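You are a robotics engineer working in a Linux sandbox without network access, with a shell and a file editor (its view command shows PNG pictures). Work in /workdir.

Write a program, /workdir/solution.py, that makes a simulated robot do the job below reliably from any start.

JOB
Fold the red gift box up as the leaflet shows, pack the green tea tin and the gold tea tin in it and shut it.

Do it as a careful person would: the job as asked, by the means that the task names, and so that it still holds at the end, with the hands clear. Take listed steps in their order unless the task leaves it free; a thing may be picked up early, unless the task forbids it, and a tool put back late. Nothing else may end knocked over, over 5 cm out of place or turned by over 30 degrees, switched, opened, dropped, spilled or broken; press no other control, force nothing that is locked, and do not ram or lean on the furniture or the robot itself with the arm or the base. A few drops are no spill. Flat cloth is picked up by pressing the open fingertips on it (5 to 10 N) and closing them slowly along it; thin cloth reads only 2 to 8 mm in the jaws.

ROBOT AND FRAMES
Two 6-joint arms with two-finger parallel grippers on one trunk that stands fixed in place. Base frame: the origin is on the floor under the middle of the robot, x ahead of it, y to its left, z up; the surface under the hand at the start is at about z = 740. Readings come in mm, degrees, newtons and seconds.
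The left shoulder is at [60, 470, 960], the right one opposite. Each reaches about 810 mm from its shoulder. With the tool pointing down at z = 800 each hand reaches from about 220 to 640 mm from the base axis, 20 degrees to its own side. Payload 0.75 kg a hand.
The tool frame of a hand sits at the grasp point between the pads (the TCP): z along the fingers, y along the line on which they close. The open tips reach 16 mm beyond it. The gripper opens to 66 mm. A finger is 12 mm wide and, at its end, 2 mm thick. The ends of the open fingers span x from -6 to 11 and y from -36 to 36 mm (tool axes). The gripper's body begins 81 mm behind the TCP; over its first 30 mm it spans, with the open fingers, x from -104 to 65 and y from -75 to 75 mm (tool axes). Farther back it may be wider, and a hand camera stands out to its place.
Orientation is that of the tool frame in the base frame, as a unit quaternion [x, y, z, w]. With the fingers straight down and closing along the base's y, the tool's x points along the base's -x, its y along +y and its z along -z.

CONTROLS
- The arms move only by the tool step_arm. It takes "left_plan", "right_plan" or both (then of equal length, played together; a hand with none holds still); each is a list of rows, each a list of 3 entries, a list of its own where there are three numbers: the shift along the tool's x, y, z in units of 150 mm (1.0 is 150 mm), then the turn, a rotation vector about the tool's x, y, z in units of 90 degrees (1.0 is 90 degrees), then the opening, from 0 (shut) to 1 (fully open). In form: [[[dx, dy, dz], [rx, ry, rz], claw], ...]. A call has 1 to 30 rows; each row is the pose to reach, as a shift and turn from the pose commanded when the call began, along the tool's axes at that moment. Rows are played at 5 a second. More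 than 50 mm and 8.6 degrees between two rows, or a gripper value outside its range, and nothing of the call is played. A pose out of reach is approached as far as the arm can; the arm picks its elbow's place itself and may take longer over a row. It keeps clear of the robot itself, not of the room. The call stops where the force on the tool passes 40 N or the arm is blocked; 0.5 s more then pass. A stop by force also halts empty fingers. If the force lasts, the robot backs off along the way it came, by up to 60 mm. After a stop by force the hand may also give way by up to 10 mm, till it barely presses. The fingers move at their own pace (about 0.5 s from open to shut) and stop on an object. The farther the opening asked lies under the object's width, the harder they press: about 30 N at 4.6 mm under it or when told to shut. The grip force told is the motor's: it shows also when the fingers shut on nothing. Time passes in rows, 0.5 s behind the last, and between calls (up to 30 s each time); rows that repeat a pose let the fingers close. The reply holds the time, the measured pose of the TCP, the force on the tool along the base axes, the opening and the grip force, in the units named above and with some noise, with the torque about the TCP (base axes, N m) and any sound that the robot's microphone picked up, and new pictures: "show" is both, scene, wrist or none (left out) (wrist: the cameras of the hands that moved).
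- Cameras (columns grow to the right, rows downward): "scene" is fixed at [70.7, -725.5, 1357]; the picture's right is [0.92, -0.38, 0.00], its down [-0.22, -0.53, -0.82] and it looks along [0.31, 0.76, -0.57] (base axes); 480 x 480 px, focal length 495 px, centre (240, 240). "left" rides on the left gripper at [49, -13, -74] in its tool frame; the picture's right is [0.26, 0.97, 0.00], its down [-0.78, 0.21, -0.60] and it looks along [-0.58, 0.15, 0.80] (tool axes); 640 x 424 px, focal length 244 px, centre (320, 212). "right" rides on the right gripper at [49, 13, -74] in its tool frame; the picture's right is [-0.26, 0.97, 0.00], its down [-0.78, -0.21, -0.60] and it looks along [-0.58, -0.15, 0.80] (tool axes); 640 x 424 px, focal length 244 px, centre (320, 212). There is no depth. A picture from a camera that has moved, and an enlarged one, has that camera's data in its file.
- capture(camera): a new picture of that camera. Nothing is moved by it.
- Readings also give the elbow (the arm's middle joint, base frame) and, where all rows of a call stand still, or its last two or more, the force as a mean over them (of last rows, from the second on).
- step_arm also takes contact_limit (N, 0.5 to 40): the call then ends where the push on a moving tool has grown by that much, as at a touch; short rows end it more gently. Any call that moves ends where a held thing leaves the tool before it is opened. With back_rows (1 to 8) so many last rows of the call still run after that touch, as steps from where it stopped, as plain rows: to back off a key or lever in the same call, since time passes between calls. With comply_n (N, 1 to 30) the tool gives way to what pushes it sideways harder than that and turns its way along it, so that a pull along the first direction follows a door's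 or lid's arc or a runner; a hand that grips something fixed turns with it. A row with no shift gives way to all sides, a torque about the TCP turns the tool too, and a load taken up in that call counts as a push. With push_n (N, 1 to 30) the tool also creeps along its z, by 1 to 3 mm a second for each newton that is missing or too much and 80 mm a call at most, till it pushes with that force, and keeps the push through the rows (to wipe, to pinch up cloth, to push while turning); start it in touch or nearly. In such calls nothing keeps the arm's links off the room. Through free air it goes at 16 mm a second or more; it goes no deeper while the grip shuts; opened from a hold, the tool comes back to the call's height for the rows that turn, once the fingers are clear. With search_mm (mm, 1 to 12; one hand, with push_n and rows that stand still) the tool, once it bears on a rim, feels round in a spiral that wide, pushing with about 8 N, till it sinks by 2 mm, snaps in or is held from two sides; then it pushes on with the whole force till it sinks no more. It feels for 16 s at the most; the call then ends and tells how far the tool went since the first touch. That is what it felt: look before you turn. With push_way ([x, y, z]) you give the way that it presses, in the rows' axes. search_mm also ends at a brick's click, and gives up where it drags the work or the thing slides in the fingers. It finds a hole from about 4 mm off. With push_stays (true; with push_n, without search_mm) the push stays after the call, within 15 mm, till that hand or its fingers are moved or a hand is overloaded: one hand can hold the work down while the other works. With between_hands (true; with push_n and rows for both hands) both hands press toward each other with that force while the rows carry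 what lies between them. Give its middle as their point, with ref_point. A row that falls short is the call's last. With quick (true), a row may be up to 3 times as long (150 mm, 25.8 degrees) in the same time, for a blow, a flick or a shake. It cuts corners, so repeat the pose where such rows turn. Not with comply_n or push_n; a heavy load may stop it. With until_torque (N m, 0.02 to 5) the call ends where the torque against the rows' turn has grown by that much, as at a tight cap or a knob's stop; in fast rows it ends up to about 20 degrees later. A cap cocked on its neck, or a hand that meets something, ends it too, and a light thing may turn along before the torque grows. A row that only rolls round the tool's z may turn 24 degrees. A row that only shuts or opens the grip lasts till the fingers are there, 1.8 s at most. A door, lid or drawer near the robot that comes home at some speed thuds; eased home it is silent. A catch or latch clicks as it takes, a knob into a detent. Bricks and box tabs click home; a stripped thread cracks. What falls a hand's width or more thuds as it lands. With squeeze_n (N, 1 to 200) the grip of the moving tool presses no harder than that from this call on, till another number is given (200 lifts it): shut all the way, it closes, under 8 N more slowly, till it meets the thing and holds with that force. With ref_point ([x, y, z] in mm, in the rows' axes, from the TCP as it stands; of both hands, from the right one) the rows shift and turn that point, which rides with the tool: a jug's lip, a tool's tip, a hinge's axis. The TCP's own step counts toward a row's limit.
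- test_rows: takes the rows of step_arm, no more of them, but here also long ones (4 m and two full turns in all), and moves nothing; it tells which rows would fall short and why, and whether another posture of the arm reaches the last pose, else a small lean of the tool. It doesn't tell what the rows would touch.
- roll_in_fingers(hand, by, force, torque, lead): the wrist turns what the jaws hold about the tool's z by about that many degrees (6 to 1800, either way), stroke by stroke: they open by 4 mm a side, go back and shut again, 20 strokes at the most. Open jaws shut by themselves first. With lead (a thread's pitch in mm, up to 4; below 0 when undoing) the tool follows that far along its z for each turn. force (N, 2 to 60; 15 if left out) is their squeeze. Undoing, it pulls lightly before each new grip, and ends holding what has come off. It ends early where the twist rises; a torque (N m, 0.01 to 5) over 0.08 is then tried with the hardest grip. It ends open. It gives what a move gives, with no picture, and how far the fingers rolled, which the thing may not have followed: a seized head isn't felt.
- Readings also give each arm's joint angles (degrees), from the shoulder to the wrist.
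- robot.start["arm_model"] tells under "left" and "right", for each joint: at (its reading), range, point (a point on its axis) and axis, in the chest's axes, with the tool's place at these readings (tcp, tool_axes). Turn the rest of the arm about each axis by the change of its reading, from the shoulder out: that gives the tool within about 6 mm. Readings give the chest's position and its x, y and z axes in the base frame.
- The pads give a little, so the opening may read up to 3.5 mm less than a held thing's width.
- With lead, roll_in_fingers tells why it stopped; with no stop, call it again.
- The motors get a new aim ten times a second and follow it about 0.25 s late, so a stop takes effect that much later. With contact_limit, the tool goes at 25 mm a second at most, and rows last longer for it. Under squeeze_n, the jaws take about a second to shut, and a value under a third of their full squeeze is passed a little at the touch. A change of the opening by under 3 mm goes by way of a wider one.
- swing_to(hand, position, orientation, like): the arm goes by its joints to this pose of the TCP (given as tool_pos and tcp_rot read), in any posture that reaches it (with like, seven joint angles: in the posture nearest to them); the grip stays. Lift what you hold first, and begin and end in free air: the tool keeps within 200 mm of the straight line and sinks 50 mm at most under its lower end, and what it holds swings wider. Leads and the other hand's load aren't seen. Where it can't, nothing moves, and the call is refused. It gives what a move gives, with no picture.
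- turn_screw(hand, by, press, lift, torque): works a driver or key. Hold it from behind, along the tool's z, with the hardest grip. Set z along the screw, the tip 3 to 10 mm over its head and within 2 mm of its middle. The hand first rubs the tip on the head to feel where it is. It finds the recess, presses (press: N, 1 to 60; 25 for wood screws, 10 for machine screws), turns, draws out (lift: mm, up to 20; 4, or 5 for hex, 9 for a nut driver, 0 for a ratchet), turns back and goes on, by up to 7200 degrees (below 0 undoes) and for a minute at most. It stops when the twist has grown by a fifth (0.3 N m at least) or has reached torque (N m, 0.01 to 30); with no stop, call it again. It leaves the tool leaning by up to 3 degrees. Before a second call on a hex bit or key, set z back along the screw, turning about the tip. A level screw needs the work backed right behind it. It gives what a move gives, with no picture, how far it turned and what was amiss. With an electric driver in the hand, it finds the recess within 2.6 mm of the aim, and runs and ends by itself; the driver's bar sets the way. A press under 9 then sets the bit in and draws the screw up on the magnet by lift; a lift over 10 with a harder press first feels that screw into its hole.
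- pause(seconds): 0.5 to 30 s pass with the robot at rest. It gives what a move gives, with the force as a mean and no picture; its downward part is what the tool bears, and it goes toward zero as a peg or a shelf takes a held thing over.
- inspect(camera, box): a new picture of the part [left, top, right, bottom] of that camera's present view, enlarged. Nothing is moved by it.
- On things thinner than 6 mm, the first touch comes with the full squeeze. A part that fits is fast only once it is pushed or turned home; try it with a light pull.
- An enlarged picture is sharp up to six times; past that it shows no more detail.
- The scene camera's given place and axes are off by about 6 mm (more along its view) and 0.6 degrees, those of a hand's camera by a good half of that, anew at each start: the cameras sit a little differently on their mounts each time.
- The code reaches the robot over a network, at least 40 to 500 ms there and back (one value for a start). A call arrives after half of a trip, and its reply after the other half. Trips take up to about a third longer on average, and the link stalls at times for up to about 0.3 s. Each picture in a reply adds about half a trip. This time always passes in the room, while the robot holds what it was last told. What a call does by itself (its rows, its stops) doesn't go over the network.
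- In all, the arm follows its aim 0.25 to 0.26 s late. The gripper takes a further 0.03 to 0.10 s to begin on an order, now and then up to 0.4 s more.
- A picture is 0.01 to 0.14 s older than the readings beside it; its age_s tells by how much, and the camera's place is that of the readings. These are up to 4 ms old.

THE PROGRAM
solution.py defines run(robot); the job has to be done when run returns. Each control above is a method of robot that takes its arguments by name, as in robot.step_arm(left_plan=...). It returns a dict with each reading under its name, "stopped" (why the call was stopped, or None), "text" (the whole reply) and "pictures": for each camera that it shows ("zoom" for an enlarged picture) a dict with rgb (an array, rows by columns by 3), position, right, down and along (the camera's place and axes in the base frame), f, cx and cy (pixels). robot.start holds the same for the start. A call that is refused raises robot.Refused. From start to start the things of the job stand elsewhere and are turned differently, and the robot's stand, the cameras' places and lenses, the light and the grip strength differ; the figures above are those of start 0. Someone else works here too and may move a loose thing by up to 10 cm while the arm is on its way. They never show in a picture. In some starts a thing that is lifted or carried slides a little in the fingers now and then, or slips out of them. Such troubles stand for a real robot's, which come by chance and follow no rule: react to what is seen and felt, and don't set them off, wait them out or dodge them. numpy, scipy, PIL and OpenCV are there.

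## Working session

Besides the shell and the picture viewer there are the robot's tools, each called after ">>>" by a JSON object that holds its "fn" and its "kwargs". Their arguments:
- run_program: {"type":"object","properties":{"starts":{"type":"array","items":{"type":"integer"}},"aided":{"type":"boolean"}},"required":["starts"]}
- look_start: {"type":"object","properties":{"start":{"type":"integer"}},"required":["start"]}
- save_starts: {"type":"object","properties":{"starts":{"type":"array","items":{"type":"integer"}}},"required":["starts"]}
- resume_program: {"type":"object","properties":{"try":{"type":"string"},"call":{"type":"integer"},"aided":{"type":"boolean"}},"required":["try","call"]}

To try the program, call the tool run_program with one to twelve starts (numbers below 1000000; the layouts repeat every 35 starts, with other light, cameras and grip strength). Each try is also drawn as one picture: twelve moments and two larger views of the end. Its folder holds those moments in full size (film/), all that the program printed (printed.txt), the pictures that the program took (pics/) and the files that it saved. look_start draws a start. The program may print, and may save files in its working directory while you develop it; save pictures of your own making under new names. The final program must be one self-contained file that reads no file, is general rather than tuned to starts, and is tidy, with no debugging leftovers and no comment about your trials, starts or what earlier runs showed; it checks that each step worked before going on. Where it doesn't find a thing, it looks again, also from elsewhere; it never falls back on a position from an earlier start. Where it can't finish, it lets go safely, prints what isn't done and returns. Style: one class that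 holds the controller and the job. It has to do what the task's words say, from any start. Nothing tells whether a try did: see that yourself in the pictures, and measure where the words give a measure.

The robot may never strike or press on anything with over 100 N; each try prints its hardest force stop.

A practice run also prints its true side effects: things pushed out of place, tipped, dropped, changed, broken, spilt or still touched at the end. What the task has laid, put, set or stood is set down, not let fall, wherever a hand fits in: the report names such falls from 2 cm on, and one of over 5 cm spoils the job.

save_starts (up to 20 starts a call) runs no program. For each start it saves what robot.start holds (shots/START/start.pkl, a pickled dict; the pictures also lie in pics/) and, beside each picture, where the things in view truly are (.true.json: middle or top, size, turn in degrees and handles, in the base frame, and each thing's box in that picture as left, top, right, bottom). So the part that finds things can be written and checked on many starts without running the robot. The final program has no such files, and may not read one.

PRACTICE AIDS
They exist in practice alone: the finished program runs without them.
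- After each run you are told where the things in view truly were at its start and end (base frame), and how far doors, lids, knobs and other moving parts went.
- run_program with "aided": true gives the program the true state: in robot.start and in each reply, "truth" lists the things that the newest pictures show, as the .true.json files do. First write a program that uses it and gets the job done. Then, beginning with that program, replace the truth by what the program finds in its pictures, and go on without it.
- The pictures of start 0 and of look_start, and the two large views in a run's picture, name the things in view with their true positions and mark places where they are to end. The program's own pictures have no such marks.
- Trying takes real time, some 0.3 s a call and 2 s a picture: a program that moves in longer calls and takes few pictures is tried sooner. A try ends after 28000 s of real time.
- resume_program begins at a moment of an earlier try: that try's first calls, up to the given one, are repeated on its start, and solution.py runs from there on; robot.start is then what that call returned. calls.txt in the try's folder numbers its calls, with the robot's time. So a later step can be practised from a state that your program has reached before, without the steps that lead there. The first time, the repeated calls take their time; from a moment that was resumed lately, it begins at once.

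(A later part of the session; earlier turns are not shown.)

```bash
cd /workdir && cat src/a_head.py src/e_pack.py
```

```text
"""Folds a die-cut gift box, packs two tea tins in it and shuts it.

Lengths are in mm, angles in degrees, forces in N. The box frame has its origin on the table
under the middle of the box's floor, x toward a side wall and y toward the lid.
"""
import re
from contextlib import suppress
from functools import partial
from types import SimpleNamespace

import cv2
import numpy as np
from scipy.spatial.transform import Rotation

HANDS = ("left", "right")
SIDE_OF = {"left": 1, "right": -1}
TABLE = 740.0
UP = np.array([0.0, 0.0, 1.0])

# The hand, in tool axes; the right one is the mirror image of the left one.
OPENING = 66.0
TIP = np.array([3.6, 0.0, 16.0])
CAMERA_AT = np.array([48.6, -13.0, -73.8])
CAMERA_AXES = np.array([[0.2562, -0.7758, -0.5766], [0.9666, 0.2054, 0.1530], [-0.0003, -0.5965, 0.8026]])
FINGER_EDGES = [((9.5, 8.0, 7.5), (8.4, 0.4, 15.6)), ((8.4, 0.0, 16.0), (-1.2, 0.0, 16.0)),
                ((-1.2, 0.0, 16.0), (-4.2, 0.0, -4.0))]
JOINT_STIFFNESS = np.array([2.5, 5.0, 5.5, 0.8, 1.5, 0.5])  # N m per degree


def mirror_x(outline):
    return [(-x, y) for x, y in outline[::-1]]


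def mirror_y(outline):
    return [(x, -y) for x, y in outline[::-1]]


def both_halves(outline):
    return outline + mirror_x(outline)


# The flat blank. Each panel: its parent, a point on its crease, the crease's axis, its outline.
CARD = 2.8
SIDE = [(86.5, -78.2), (139.7, -78.2), (139.7, 78.2), (86.5, 78.2)]
EAR = [(89.5, 78.2), (138.1, 78.2), (138.1, 119.3), (127, 138), (89.5, 138)]
WING = [(82.2, 140), (96, 146), (111.3, 163), (126.6, 190), (126.6, 265), (82.2, 281)]
PANELS = {
    "floor": (None, None, None, both_halves([(86.5, -81.6), (86.5, 81.6)])),
    "side+": ("floor", (86.5, 0), (0, -1), SIDE),
    "side-": ("floor", (-86.5, 0), (0, 1), mirror_x(SIDE)),
    "front ear+": ("side+", (0, -78.2), (-1, 0), mirror_y(EAR)),
    "front ear-": ("side-", (0, -78.2), (-1, 0), mirror_x(mirror_y(EAR))),
    "back ear+": ("side+", (0, 78.2), (1, 0), EAR),
    "back ear-": ("side-", (0, 78.2), (1, 0), mirror_x(EAR)),
    "front": ("floor", (0, -81.6), (-1, 0), both_halves([(87, -134.7), (87, -81.6)])),
    "top": ("front", (0, -134.7), (-1, 0), both_halves([(84, -141.4), (84, -134.7)])),
    "inner": ("top", (0, -141.4), (-1, 0), both_halves(
        [(31, -193.3), (33, -196.3), (63, -196.3), (65, -193.3), (82.8, -193.3), (82.8, -141.4)])),
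    "back": ("floor", (0, 81.6), (1, 0), both_halves([(86.5, 81.6), (86.5, 134.7)])),
    "lid": ("back", (0, 134.7), (1, 0), both_halves([(82.2, 134.7), (82.2, 287.7)])),
    "wing+": ("lid", (82.2, 0), (0, -1), WING),
    "wing-": ("lid", (-82.2, 0), (0, 1), mirror_x(WING)),
    "flap": ("lid", (0, 287.7), (1, 0), both_halves([(76.7, 287.7), (65.7, 332.7)])),
}
NAMES = list(PANELS)
CREASES = NAMES[1:]
STOPS = {"back": 93, "lid": 97}
WORKING_ROOM = both_halves([(60, -240), (165, -200), (165, 150), (133, 269), (70, 338)])
TIN_OUTLINE = [(28, -60), (28, 60), (-28, 60), (-28, -60)]
TIN_HEIGHT = 20.0
GRASP_HEIGHT = 7.0
RELEASE_HEIGHT = 15.0
SLOT_X = 34.0
WORK_X = 403.0
KERNEL = np.ones((3, 3), np.uint8)
MAP = np.stack(np.meshgrid(np.arange(200, 720, 4), np.arange(-640, 640, 4), [TABLE]), -1)[:, :, 0]

# Poses in which the hands are calibrated: x, y to the hand's own side, z, and the attitude's angles.
SURVEY = [(350, 170, 940, -45, 10, 0), (400, 150, 860, -65, 35, -60), (400, 140, 860, -30, 30, 70)]

# The roll of the front wall. Each key: the angles of front wall, top and inner wall, the fingertip's distance
# from the inner wall's crease, the hand's lean, its opening, and its push toward the lid and upward.
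ROLL = np.array([(0, 3, 4, 44, 36, 0, 0, 0), (6, 9, 14, 44, 36, 0, 1, 1), (25, 12, 14, 39, 42, 0, 1, 1),
                 (45, 12, 12, 37, 45, 54, 1, 1), (60, 12, 10, 37, 45, 54, 1, 1), (75, 12, 10, 37, 45, 54, 1, 1),
                 (90, 14, 10, 37, 45, 54, 1, 0), (90, 33, 22, 38, 45, 57, 1, -2), (90, 60, 30, 36, 36, 56, 1, -3),
                 (90, 75, 45, 35, 20, 43, 1, -3), (90, 80, 68, 34, 0, 31, 1, -2)], float)

# The tuck of the flap. Each key: the lid's angle to the table, the flap's angle, and the push on the flap.
TUCK = np.array([(149, 90, 3), (156, 111, 4), (160, 118, 4), (169, 124, 4)], float)

# Places in the estimated state: per arm six joint offsets and its camera's shift and turn,
# the scene camera's shift and turn, the box's x, y and yaw, and the angles of the creases.
SLOT = {"left": slice(0, 12), "right": slice(12, 24), "scene": slice(24, 30), "box": slice(30, 33)}
SLOT.update({name: 33 + k for k, name in enumerate(CREASES)})
STATE_SIZE = 33 + len(CREASES)


class Failure(Exception):
    """A step of the job could not be done."""


def vec(*values):
    return np.array(values, float)


def norm(v):
    return float(np.linalg.norm(v))


def unit(v):
    return np.asarray(v, float) / norm(v)


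def turn(degrees):
    """Rotation matrix of a rotation vector in degrees."""
    return Rotation.from_rotvec(np.radians(degrees)).as_matrix()


def turn_of(matrix):
    return np.degrees(Rotation.from_matrix(matrix).as_rotvec())


def wrap(degrees):
    return (degrees + 180) % 360 - 180


def heading(v):
    return float(np.degrees(np.arctan2(v[1], v[0])))


def attitude(azimuth, tilt=0.0, roll=0.0):
    """Tool axes with the fingers leaning by tilt toward azimuth; at roll 0 the camera is underneath."""
    return turn(azimuth * UP) @ turn([0, -tilt, 0]) @ np.diag([-1.0, 1, -1]) @ turn(-roll * UP)


def project(camera, points):
    """Pixels and depths of points."""
    local = (points - camera.at) @ camera.axes
    return camera.centre + camera.f * local[..., :2] / np.maximum(local[..., 2:], 1), local[..., 2]


def sample(image, pixels):
    pixels = np.clip(np.atleast_3d(pixels.T).T, -9, 9000).astype(np.float32)
    return cv2.remap(image, pixels[..., 0], pixels[..., 1], cv2.INTER_LINEAR,
                     borderMode=cv2.BORDER_CONSTANT, borderValue=np.nan)


def hull_mask(pixels, shape):
    hull = cv2.convexHull(np.clip(pixels, -3000, 3000).astype(np.int32).copy())
    return cv2.fillConvexPoly(np.zeros(shape, np.uint8), hull, 1)


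def enclosed(row_sums, pixels):
    """The sum of an image within the hull of some pixels, from its running sums along the rows."""
    hull = cv2.convexHull(np.clip(pixels, -2000, 3000).astype(np.float32))[:, 0]
    sides = np.roll(hull, -1, 0) - hull
    spots = hull[:, None] + sides[:, None] * np.linspace(0.005, 0.995, 100)[:, None] - [0.5, 0]
    return float(sample(row_sums, np.clip(spots, 0, np.array(row_sums.shape[::-1]) - 1.1)).mean(1) @ sides[:, 1])


def climb(score, values, steps):
    """Seeks the best score by taking multiples of one step at a time, ever smaller ones."""
    best = score(values)
    for scale in (16, 8, 4, 2, 1):
        for _ in range(8):
            before = best
            for step in np.vstack([steps, -steps]) * scale:
                better = score(values + step)
                if better > best:
                    best, values = better, values + step
            if best == before:
                break
    return values


class GiftBoxJob:
    """The controller of both arms, the estimate of the scene, and the steps of the job."""

    def __init__(self, robot):
        self.robot = robot
        self.arms = {hand: self.make_arm(hand, robot.start) for hand in HANDS}
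        self.state = np.zeros(STATE_SIZE)
        per_arm = [1.2, 1, 1, 4, 1.5, 3, 4, 4, 4, 0.4, 0.4, 0.4]
        self.covariance = np.diag(np.square(per_arm * 2 + [6, 6, 6, 0.5, 0.5, 0.5] + [50, 50, 10] + [0.2] * 14))
        self.heard, self.table, self.tins, self.stowed, self.fallen = "", {}, {}, {}, None
        self.note(robot.start)
        for arm in self.arms.values():
            arm.commanded = arm.read_pose
            arm.q = arm.read_q.copy()
        self.outline = self.outline_samples()
        self.scene = self.make_view("scene", robot.start["pictures"]["scene"])

    # ------------------------------------------------------------------ the tins

    def hand_for(self, colour):
        """The hand on whose side of the back wall a tin lies."""
        return self.front_hand if self.in_box(vec(*self.tins[colour][:2], TABLE))[1] < 80 else self.lid_hand

    def tin_stance(self, hand, place, lean):
        """Closing across a tin and leaning along it, away from the shoulder; with no lean given, as reach asks."""
        way = place[:2] - self.arms[hand].points[0][:2]
        if lean is None:
            return attitude(heading(way), np.interp(norm(way), [400, 650], [5, 32]))
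        return attitude(heading(way) + wrap(2 * (place[2] + 90 - heading(way))) / 2, lean)

    def seek_tins(self, colours):
        """Looks over the table at both sides of the box, from one place after another; gives the views taken."""
        views = []
        for x, y, tilt in ((440, 330, 8), (330, 330, 8), (460, 300, 28), (420, 430, 8), (440, 170, 8)):
            self.play({hand: self.over(hand, vec(x, side * y, TABLE + 250), attitude(0, tilt), grip=1, height=250)
                       for hand, side in SIDE_OF.items()}, True)
            views += [self.take(hand) for hand in HANDS]
            for colour in list(colours):
                place = self.find_tin(colour, views[-2:])
                if place is not None:
                    self.tins[colour], colours = place, set(colours) - {colour}
            if not colours:
                return views
        raise Failure(f"the {' and the '.join(colours)} tin cannot be found")

    def close_in(self, colour, heights, lean=None, height=85.0):
        """Brings a hand down over a tin, looking at it from each height in turn, and again if it has been moved."""
        left_to_do = list(heights)
        for _ in range(len(heights) + 7):
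            hand, place = self.hand_for(colour), self.tins[colour]
            axes = self.tin_stance(hand, place, lean)
            to = vec(*place[:2], TABLE + left_to_do[0]) + 0.3 * (left_to_do[0] - 30) * axes[:, 0] * [1, 1, 0]
            self.move_over(hand, to, axes, grip=1, height=height if len(left_to_do) >= len(heights) else 0)
            found, height = self.find_tin(colour, [self.take(hand)]), 85.0
            if found is None:
                if left_to_do[0] < 160:
                    left_to_do = [160, *heights]
                else:
                    self.seek_tins([colour])
                    self.stand_back(250)
                    left_to_do, height = list(heights), 250.0
                continue
            self.tins[colour] = found
            steady = norm(found[:2] - place[:2]) < 20 and abs(wrap(2 * (found[2] - place[2]))) < 30
            left_to_do = left_to_do[1:] if steady else list(heights)
            if not left_to_do:
                return hand
        raise Failure(f"the {colour} tin does not keep its place")

    def draw_tin(self, colour, slide):
        """Draws a tin over the table under the shut fingers."""
        hand = self.close_in(colour, [90])
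        spot, axes = vec(*self.tins[colour][:2], TABLE + TIN_HEIGHT), self.aim(hand)[1]
        to, tip = spot + [*slide, 0], self.fingertip(axes)
        self.move_over(hand, spot + 10 * UP, axes, tip, 0)
        self.play({hand: self.press(hand, spot, 13)})
        self.play({hand: self.route(hand, dict(push=6 * unit(to - spot) - 13 * UP, rows=2),
                                    dict(to=to, ref=tip, speed=6), dict(rows=2), *self.rise(hand, 0))})
        self.tins[colour][:2] = to[:2]
        self.close_in(colour, [90])

    def pick_tin(self, colour, lean):
        """Takes a tin by its long sides; one that lies too far out is drawn nearer first."""
        for _ in range(3):
            x, y = self.tins[colour][:2] - self.arms[self.hand_for(colour)].points[0][:2]
            if np.hypot(x, y) > 535 and not self.in_tray(self.tins[colour]):
                self.draw_tin(colour, vec(np.sqrt(max(510 ** 2 - y ** 2, 250 ** 2)) - x, 0))
        hand = self.close_in(colour, [90, 34], lean)
        place = self.tins[colour]
        spot, axes = vec(*place[:2], TABLE + GRASP_HEIGHT), self.tin_stance(hand, place, lean)
        self.go(hand, spot + 22 * UP, axes, free=True, rows=2)
        self.go(hand, spot, speed=5)
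        if self.point(hand)[2] > spot[2] + 6:
            raise Failure(f"a finger has landed on the {colour} tin")
        self.go(hand, grip=0, rows=4)
        if not self.holds_tin(hand):
            raise Failure(f"the {colour} tin is not in the fingers")
        return hand

    def holds_tin(self, hand):
        return self.arms[hand].grip == 0 and 50 < self.arms[hand].width < 59

    def lower_tin(self, hand, spot, axes, height):
        """Carries the held tin at a height and lowers it to a spot; tells whether it has come down there."""
        self.move_over(hand, vec(*spot[:2], TABLE + 75), axes, height=height)
        self.go(hand, spot, speed=7)
        return self.point(hand)[2] < spot[2] + 10

    def pack_tin(self, colour, slot, attempt):
        """Lays a tin on the box's floor at an x; if that fails, it goes back to where it lay."""
        self.fallen, lean = None, 18 if self.hand_for(colour) == self.front_hand else 12
        hand = self.pick_tin(colour, lean)
        (at, axes), spot = self.aim(hand), self.on_box(slot, 2, RELEASE_HEIGHT)
        height = 90 if hand == self.front_hand else 240
        try:
            if not self.lower_tin(hand, spot, self.behind(hand, lean), height):
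                raise Failure(f"the {colour} tin has landed on something")
        except Failure:
            if self.holds_tin(hand):
                self.lower_tin(hand, at + axes @ TIP, axes, height)
            else:
                self.fallen = colour
            raise
        self.go(hand, grip=60.5 / OPENING, rows=4)
        self.play({hand: self.route(hand, dict(to=spot + 24 * UP, speed=5), dict(to=spot + 66 * UP, speed=15))})
        self.tins[colour] = vec(*spot[:2], self.state[SLOT["box"]][2])

    def look_into_tray(self, colour):
        """Notes the corners of the tins in the tray; looks from more places if this or an earlier one does not show."""
        hand, expected, self.stowed = self.front_hand, {colour, *self.stowed}, {}
        for x, y in ((0, -58), (-70, -58), (50, -90)):
            self.move_over(hand, self.on_box(x * self.far, y, 220), self.behind(hand, 14))
            view = self.look(hand)[0]
            for sought in self.tins.keys() - self.stowed.keys():
                found = self.find_tin(sought, [view])
                if found is not None and self.in_tray(found):
                    self.tins[sought] = found
                    self.stowed[sought] = np.array([self.in_box(corner) for corner in self.tin_corners(found)])
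            if self.stowed.keys() >= expected:
                break
        self.stand_back()

    def packed(self, colour):
        """Whether a tin has been set down in the tray, clear of the walls and of where wings and flap will come."""
        if colour not in self.stowed or colour == self.fallen:
            return False
        x, y, _ = self.stowed[colour].T
        return np.abs(x).max() < 75 and -69 < y.min() and y.max() < 82
```

```bash
cd /workdir && cat src/b_arm.py src/f_job.py src/z_tail.py
```

```text
    # ------------------------------------------------------------------ arms

    @staticmethod
    def make_arm(hand, start):
        model, moving = start["arm_model"][hand], [0, 1, 3, 4, 5, 6]
        chest, axes = np.array(start["chest position"]), np.array(start["chest axes"], float).T
        joint_axes = np.array(model["axis"])[moving] @ axes.T
        return SimpleNamespace(
            hand=hand, moving=moving, at=np.array(model["at"])[moving], range=np.array(model["range"])[moving],
            points=np.array(model["point"])[moving] @ axes.T + chest,
            axes=joint_axes / np.linalg.norm(joint_axes, axis=1)[:, None],
            tcp=axes @ model["tcp"] + chest,
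            tool=Rotation.from_matrix(axes @ np.array(model["tool_axes"]).T).as_matrix(),
            sense=np.zeros(6), grip=1.0, push=np.zeros(3), in_step=True)

    @staticmethod
    def forward(arm, q):
        """The tool's position and axes, the Jacobian (per radian) and a point on each joint."""
        turns = turn(arm.axes * (q - arm.at)[:, None])
        axes, shift, lines, points = np.eye(3), np.zeros(3), np.zeros((6, 3)), np.zeros((6, 3))
        for j in range(6):
            lines[j], points[j] = axes @ arm.axes[j], axes @ arm.points[j] + shift
            axes = axes @ turns[j]
            shift = points[j] - axes @ arm.points[j]
        at = axes @ arm.tcp + shift
        return at, axes @ arm.tool, np.vstack([np.cross(lines, at - points).T, lines.T]), points

    def inverse(self, arm, at, axes, q):
        """Joint angles near q for a pose, and by how much they miss it."""
        q = np.array(q, float)
        for _ in range(25):
            got, got_axes, jacobian, _ = self.forward(arm, q)
            miss = np.r_[at - got, 200 * np.radians(turn_of(axes @ got_axes.T))]
            if norm(miss) < 0.05:
                break
            jacobian[3:] *= 200
            step = np.degrees(np.linalg.solve(jacobian.T @ jacobian + 9 * np.eye(6), jacobian.T @ miss))
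            q += step * min(1, 20 / (np.abs(step).max() + 1e-9))
        return q, norm(miss)

    def note(self, reply):
        self.heard += reply.get("heard") or ""
        for hand, arm in self.arms.items():
            if hand + "_tool_pos" in reply:
                arm.read_pose = (vec(*reply[hand + "_tool_pos"]),
                                 Rotation.from_quat(reply[hand + "_tcp_rot"]).as_matrix())
                angles = np.array(reply[hand + "_joint angles"])[arm.moving]
                arm.read_q = np.clip(self.inverse(arm, *arm.read_pose, angles)[0], angles - 0.15, angles + 0.15)
                arm.width = reply[hand + "_grip_width"]

    def offsets(self, hand):
        return self.state[SLOT[hand]][:6]

    def pose(self, hand):
        """Where the tool truly is."""
        return self.forward(self.arms[hand], self.arms[hand].read_q + self.offsets(hand))[:2]

    def aim(self, hand):
        """Where the tool was last meant to be."""
        return self.forward(self.arms[hand], self.arms[hand].q + self.offsets(hand))[:2]

    def point(self, hand, ref=TIP):
        at, axes = self.pose(hand)
        return at + axes @ ref

    def lead(self, arm, q, sense, push):
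        """How far the command must lead the joints to overcome their friction and to push."""
        _, _, jacobian, points = self.forward(arm, q)
        rising = vec(0.14, 0.7, 0.4, 0, 0.05, 0)
        falling = vec(-0.14, -0.1 - 0.0032 * norm((points[4] - points[1])[:2]), -0.2, 0, -0.2, 0)
        return (rising + falling + (rising - falling) * sense) / 2 + jacobian[:3].T @ push / 1000 / JOINT_STIFFNESS

    def line(self, hand, to=None, axes=None, ref=TIP, grip=None, push=None, speed=30.0, start=None, rows=1):
        """Rows that take the tool's point ref straight to a place while the tool turns to axes."""
        arm = self.arms[hand]
        at0, axes0, grip0, push0 = start or (*self.aim(hand), arm.grip, arm.push)
        begin = at0 + axes0 @ ref
        way = np.zeros(3) if to is None else to - begin
        spin = np.zeros(3) if axes is None else turn_of(axes0.T @ axes)
        more = np.zeros(3) if push is None else push - push0
        count = max(rows, int(np.ceil(max(norm(way) / speed, norm(spin) / min(7.0, 0.7 * speed)))))
        path = []
        for part in np.arange(1, count + 1) / count:
            now = axes0 @ turn(spin * part)
            path.append((begin + way * part - now @ ref, now, grip0 if grip is None else grip, push0 + more * part))
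        return path

    def route(self, hand, *legs):
        """Rows through several legs, each given as the arguments of line."""
        path = []
        for leg in legs:
            path += self.line(hand, start=path[-1] if path else None, **leg)
        return path

    def go(self, hand, to=None, axes=None, free=False, **leg):
        return self.play({hand: self.line(hand, to, axes, **leg)}, free)

    def joint_path(self, hand, path, q=None):
        """Joint readings along a path of true poses, or None where the arm cannot follow it."""
        arm, offsets, joints = self.arms[hand], self.offsets(hand), []
        q = arm.q if q is None else q
        for at, axes, *_ in path:
            q, miss = self.inverse(arm, at, axes, q + offsets)
            q -= offsets
            if miss > 1 or q[2] < 27 or np.any(q < arm.range[:, 0] + 2) or np.any(q > arm.range[:, 1] - 2):
                return None
            joints.append(q)
        return joints

    def room(self, hand, axes, spots):
        """How many degrees the joints keep from their limits and the wrist from its straight pose."""
        joints = self.joint_path(hand, [(spot - axes @ TIP, axes) for spot in spots], self.arms[hand].at)
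        return min(min(70 - q[1], (q[2] - 27) / 2, abs(q[4]) - 8) for q in joints) if joints else -99

    def easiest(self, hand, stances, *spots):
        """The first of several tool axes that leaves the joints enough room, or else the one that leaves most."""
        return max(stances, key=lambda axes: min(self.room(hand, axes, spots), 7))

    def play(self, paths, free=False):
        """Plays paths of true poses. After a free one, the readings correct the tracked command."""
        count, commands = max(len(path) for path in paths.values()), {}
        plans = {hand: self.joint_path(hand, path) for hand, path in paths.items()}
        for hand, joints in plans.items():
            if joints is None:
                raise Failure(f"the {hand} arm does not reach")
        for hand, path in paths.items():
            arm, commands[hand] = self.arms[hand], []
            for q, (_, _, grip, push) in zip(plans[hand], path):
                arm.sense = np.clip(arm.sense + (q - arm.q) / 0.12, -1, 1)
                arm.q, arm.grip, arm.push = q, grip, push
                commands[hand].append((*self.forward(arm, q + self.lead(arm, q, arm.sense, push))[:2], grip))
            commands[hand] += commands[hand][-1:] * (count - len(path))
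        done = self.send(commands)
        for hand in paths:
            arm = self.arms[hand]
            if not done:
                arm.q, arm.push, arm.commanded, arm.in_step = arm.read_q.copy(), np.zeros(3), arm.read_pose, False
            elif free:
                at, axes = self.forward(arm, arm.read_q + self.lead(arm, arm.read_q, arm.sense, arm.push))[:2]
                gain, (old_at, old_axes) = 0.3 if arm.in_step else 1.0, arm.commanded
                arm.commanded = (old_at + gain * (at - old_at), old_axes @ turn(gain * turn_of(old_axes.T @ axes)))
                arm.in_step = True
        if not done:
            raise Failure("a move was stopped")

    def send(self, commands):
        """Cuts commanded poses into rows and calls; tells whether all were played.

        A call also stops where card slides from between fingers that are not shut; its rest is then sent again.
        """
        rows, last = {hand: [] for hand in commands}, {hand: self.arms[hand].commanded for hand in commands}
        for poses in zip(*commands.values()):
            steps = [(pose[0] - last[hand][0], turn_of(last[hand][1].T @ pose[1])) for hand, pose in zip(rows, poses)]
            parts = int(max(max(norm(shift) / 48, norm(spin) / 8.4) for shift, spin in steps)) + 1
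            for hand, pose, (shift, spin) in zip(rows, poses, steps):
                at, axes = last[hand]
                rows[hand] += [(at + shift * k / parts, axes @ turn(spin * k / parts), pose[2])
                               for k in range(1, parts + 1)]
                last[hand] = pose[:2]
        while any(rows.values()):
            count, plans, unplayed = 30, {}, dict(rows)
            for hand, left_over in rows.items():
                axes = self.arms[hand].commanded[1]
                turned = [norm(turn_of(axes.T @ row[1])) > 160 for row in left_over]
                count = min(count, turned.index(True) if any(turned) else len(turned))
            for hand in rows:
                (at, axes), batch, rows[hand] = self.arms[hand].commanded, rows[hand][:count], rows[hand][count:]
                plans[hand + "_plan"] = [[(axes.T @ (to - at) / 150).tolist(), (turn_of(axes.T @ now) / 90).tolist(),
                                          float(grip)] for to, now, grip in batch]
                self.arms[hand].commanded = batch[-1][:2]
            try:
                reply = self.robot.step_arm(**plans)
            except self.robot.Refused:
                return False
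            self.note(reply)
            slid = re.search(r"row (\d+) \((\w+) hand\): the held thing left", reply["text"])
            if slid and unplayed[slid[2]][int(slid[1]) - 1][2] > 0:
                for hand in rows:
                    self.arms[hand].commanded, self.arms[hand].in_step = self.arms[hand].read_pose, False
                return self.send({hand: poses[int(slid[1]) - 1:] for hand, poses in unplayed.items()})
            if reply["stopped"] or "out of reach" in reply["text"]:
                return False
        return True

    # ------------------------------------------------------------------ the job

    def survey(self):
        """Finds the blank, calibrates arms and cameras on it, and finds the free table and the tins."""
        views = [self.scene] + [self.make_view(hand, self.robot.start["pictures"][hand]) for hand in HANDS]
        mounted = {view.name: self.calibrate_mount(view) for view in views[1:]}
        _, self.state[SLOT["box"]] = self.find_shape(views, [view.card for view in views],
                                                     [panel[3] for panel in PANELS.values()], 0, range(0, 360, 3))
        self.update(views[:1])
        middle = self.on_box(0, 65)[1] / 2
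        for k, (x, y, z, azimuth, tilt, roll) in enumerate(SURVEY):
            self.play({hand: self.line(hand, vec(x, side * y + middle, z), attitude(side * azimuth, tilt, side * roll))
                       for hand, side in SIDE_OF.items()}, True)
            for hand in HANDS:
                views.append(self.take(hand))
                mounted[hand] = mounted[hand] or self.calibrate_mount(views[-1])
                if k == 0:
                    self.update(views[-1:], 8, (40, 28, 18, 12, 8, 5, 3, 3))
                else:
                    self.update(views[-1:])
        for hand in HANDS:
            self.table[hand] = self.table_colour([view for view in views if view.name == hand])
        self.far = 1 if self.along_box(1, 0)[0] > 0 else -1
        self.sides = "+-"[::self.far]
        self.front_hand, self.lid_hand = HANDS[::-self.far]
        self.free = self.free_table(views[3:] + self.seek_tins(["green", "gold"]))

    def place_at(self, y, room=120):
        """A place for the box, square to the robot: y toward the front hand, and with room beyond its middle."""
        yaw, xs = self.state[SLOT["box"]][2], MAP[0, :, 0]
        taken = (self.free[np.abs(MAP[:, 0, 1]) < 240].mean(0) < 0.9) & (xs > 510)
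        return vec(min(WORK_X, xs[taken].min(initial=xs[-1]) - room), y * SIDE_OF[self.front_hand],
                   yaw + wrap(90 - 90 * self.far - yaw))

    def is_at(self, place):
        return np.all(np.abs(self.state[SLOT["box"]] - place) < [6, 10, 3])

    def drag_blank(self, place):
        """Slides the blank over the table under the fingers of both hands, and makes up for their slip."""
        def carried(own, part):
            x, y, yaw = self.state[SLOT["box"]] + part * (place - self.state[SLOT["box"]])
            return turn(yaw * UP) @ vec(*own, CARD) + vec(x, y, TABLE)

        for hand, ys in ((self.front_hand, (-110, -160)), (self.lid_hand, (110, 160, 210))):
            choices = [(y, attitude(-90 * SIDE_OF[hand], lean)) for y in ys for lean in (20, 35, 10)]
            self.hold(hand, *max(choices, key=lambda choice: min(7, self.room(
                hand, choice[1], [carried((0, choice[0]), part) for part in (0, 0.5, 1)]))), 10)
        for _ in range(4):
            tips = {hand: self.fingertip(self.aim(hand)[1]) for hand in HANDS}
            owns = {hand: self.in_box(self.point(hand, tips[hand]))[:2] for hand in HANDS}
            longest = max(norm(carried(own, 1) - carried(own, 0)) for own in owns.values())
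            paths = {}
            for hand, own in owns.items():
                spots = [carried(own, part) for part in np.linspace(0, 1.05, 4 + int(longest / 8))]
                paths[hand] = self.trace(hand, tips[hand], [
                    dict(to=b, push=7 * (b - a) / (norm(b - a) + 0.5) - 10 * UP) for a, b in zip(spots, spots[1:])])
            self.play(paths)
            self.state[SLOT["box"]] = place
            self.look(*HANDS, shift=3 + longest / 12)
            if self.is_at(place):
                break

    def withdraw(self):
        """Lets go of what the fingers hold and lifts both hands off whatever they touch."""
        paths = {}
        for hand, arm in self.arms.items():
            grip = min(1.0, (arm.width + 15) / OPENING) if arm.grip == 0 and arm.width > 1.5 else arm.grip
            paths[hand] = self.route(hand, dict(grip=grip, rows=4), *self.rise(hand, 90))
        self.play(paths, True)

    def achieve(self, what, action, done, scan=(), first=None, then=None, over_lid=85.0):
        """Tries an action, each time between what has to come first and then, till a look shows it done."""
        for attempt in range(4):
            if done():
                return
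            if first:
                first()
            earlier = self.state.copy()
            try:
                action(min(attempt, 2))
                self.stand_back(over_lid)
            except Failure as trouble:
                print(f"Could not {what} at this try: {trouble}.")
                for way_back in (self.withdraw, partial(self.stand_back, over_lid)):
                    with suppress(Failure):
                        way_back()
            self.look(*HANDS, scan=scan, earlier=earlier)
            if then:
                then()
        if not done():
            raise Failure(f"could not {what}")

    def bring(self, how, place):
        self.achieve("move the box", lambda attempt: how(place), partial(self.is_at, place))

    def in_way(self, tin, place, margin=0):
        """Whether a tin lies in the way of the blank to a place, or of the hands there."""
        start, blank = self.state[SLOT["box"]], np.vstack([panel[3] for panel in PANELS.values()])
        swept = np.vstack([outline @ turn(yaw * UP)[:2, :2].T + [x, y] for outline, (x, y, yaw) in
                           ((blank, start), (blank, (start + place) / 2), (np.array(WORKING_ROOM), place))])
        outline = (TIN_OUTLINE + margin * np.sign(TIN_OUTLINE)) @ turn(tin[2] * UP)[:2, :2].T + tin[:2]
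        return cv2.intersectConvexConvex(cv2.convexHull(swept.astype(np.float32)), outline.astype(np.float32))[0] > 0

    def way_out(self, colour, place):
        """The bother of a tin's least move out of the blank's way that leaves the hand room, and that move."""
        tin, shoulder = self.tins[colour], self.arms[self.hand_for(colour)].points[0][:2]
        moves = [vec(x, y, yaw) for x in range(-60, 240, 10) for y in range(-160, 161, 10)
                 for yaw in (0, wrap(180 - 2 * tin[2]) / 2) if 330 < norm(tin[:2] + [x, y] - shoulder) < 550]
        moves = [move for move in sorted(moves, key=norm) if not self.in_way(tin + move, place, 10)]
        for margin in (44, 38, 32, 26):
            for move in moves:
                if all(self.free[self.footprint(tin + part * move, part * margin)].all() for part in (1, 0.5)):
                    return norm(move) + 20 * (49 - margin), move
        return np.inf, None

    def clear_tin(self, colour, place):
        """Takes a tin in the fingers and sets it down out of the blank's way."""
        hand = self.pick_tin(colour, 12)
        _, move = self.way_out(colour, place)
        if move is None:
            raise Failure(f"there is no room for the {colour} tin")
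        to, (at, axes) = self.tins[colour] + move, self.aim(hand)
        spot = vec(*to[:2], TABLE + GRASP_HEIGHT)
        self.play({hand: self.route(hand, dict(to=at + axes @ TIP + 8 * UP, speed=4),
                                    dict(to=spot + 8 * UP, axes=self.tin_stance(hand, to, 12), speed=10),
                                    dict(to=spot, speed=4), dict(rows=2))})
        self.go(hand, grip=1, rows=4)
        self.tins[colour] = to
        self.close_in(colour, [90])

    def lay_out(self):
        """Brings the blank to where both hands reach all of it; tins in its way are set aside first."""
        def bother(y):
            place = self.place_at(y, 155)
            return 130 * (y > 40) + sum(self.way_out(colour, place)[0] for colour, tin in self.tins.items()
                                        if self.in_way(tin, place))

        self.work_y = min((30, 40, 20, 10, 0, 52), key=bother)
        place = self.place_at(self.work_y, 155)
        for colour in self.tins:
            self.achieve(f"clear the {colour} tin away", lambda attempt: self.clear_tin(colour, place),
                         lambda: not self.in_way(self.tins[colour], place))
        self.bring(self.drag_blank, place)

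    def fold_tray(self):
        for side, room in zip(self.sides, (155, 120)):
            self.achieve("fold a side up", partial(self.fold_side, side), lambda: self.angle("side" + side) > 80,
                         [part + side for part in ("side", "front ear", "back ear")],
                         partial(self.bring, self.drag_blank, self.place_at(self.work_y, room)))
        square = partial(self.bring, self.drag_blank, self.place_at(self.work_y))
        for end in ("front", "back"):
            ears = [f"{end} ear{side}" for side in self.sides]
            self.achieve(f"fold the {end} ears in", partial(self.fold_ears, end),
                         lambda: min(map(self.angle, ears)) > 80, ears + ["side+", "side-"], square)
        self.achieve("stand the sides upright", self.right_sides,
                     lambda: min(self.angle("side+"), self.angle("side-")) > 89, ["side+", "side-"], square)
        square()
        self.achieve("roll the front wall", self.roll_front, lambda: self.angle("front") > 82,
                     ["front", "top", "inner"])
        self.achieve("click the inner wall home", self.seat_front, self.clicked)

    def fold_lid(self):
        for side, room in zip(self.sides, (142, 120)):
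            square = partial(self.bring, self.carry_tray, self.place_at(135, room))
            self.achieve("fold a wing up", partial(self.fold_wing, side), lambda: self.angle("wing" + side) > 93,
                         ["wing" + side], square)
        self.achieve("fold the flap up", self.fold_flap, lambda: self.angle("flap") > 48, ["flap"], square)
        self.achieve("raise the back wall", self.raise_back, lambda: self.angle("back") > 32, ["back", "lid"], square)

    def pack(self):
        slot = SLOT_X * self.far * self.inward(self.hand_for("green"))
        for colour, x in (("green", slot), ("gold", -slot)) * 2:
            self.achieve(f"pack the {colour} tin", partial(self.pack_tin, colour, x), partial(self.packed, colour),
                         first=partial(self.bring, self.carry_tray, self.place_at(0)),
                         then=partial(self.look_into_tray, colour), over_lid=240)

    def shut(self):
        def down_to(total):
            return self.angle("back") > 78 and self.angle("back") + self.angle("lid") > total

        self.bring(self.carry_tray, self.place_at(0))
        self.achieve("shut the lid", lambda attempt: (self.press_lid if down_to(173) else self.shut_lid)(attempt),
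                     partial(down_to, 177), ["back", "lid", "flap"])

    def run(self):
        """Does the job; where that fails, lets go and tells what is left."""
        stages = [("find the blank and the tins", self.survey), ("lay the blank out", self.lay_out),
                  ("fold the tray", self.fold_tray), ("fold the lid", self.fold_lid),
                  ("pack the tins", self.pack), ("shut the box", self.shut)]
        for number, (_, stage) in enumerate(stages):
            try:
                stage()
            except Failure as trouble:
                print(f"Giving up: {trouble}. Not done: {', '.join(name for name, _ in stages[number:])}.")
                with suppress(Failure):
                    self.withdraw()
                return
        print("The box is folded, packed and shut.")


def run(robot):
    GiftBoxJob(robot).run()
```

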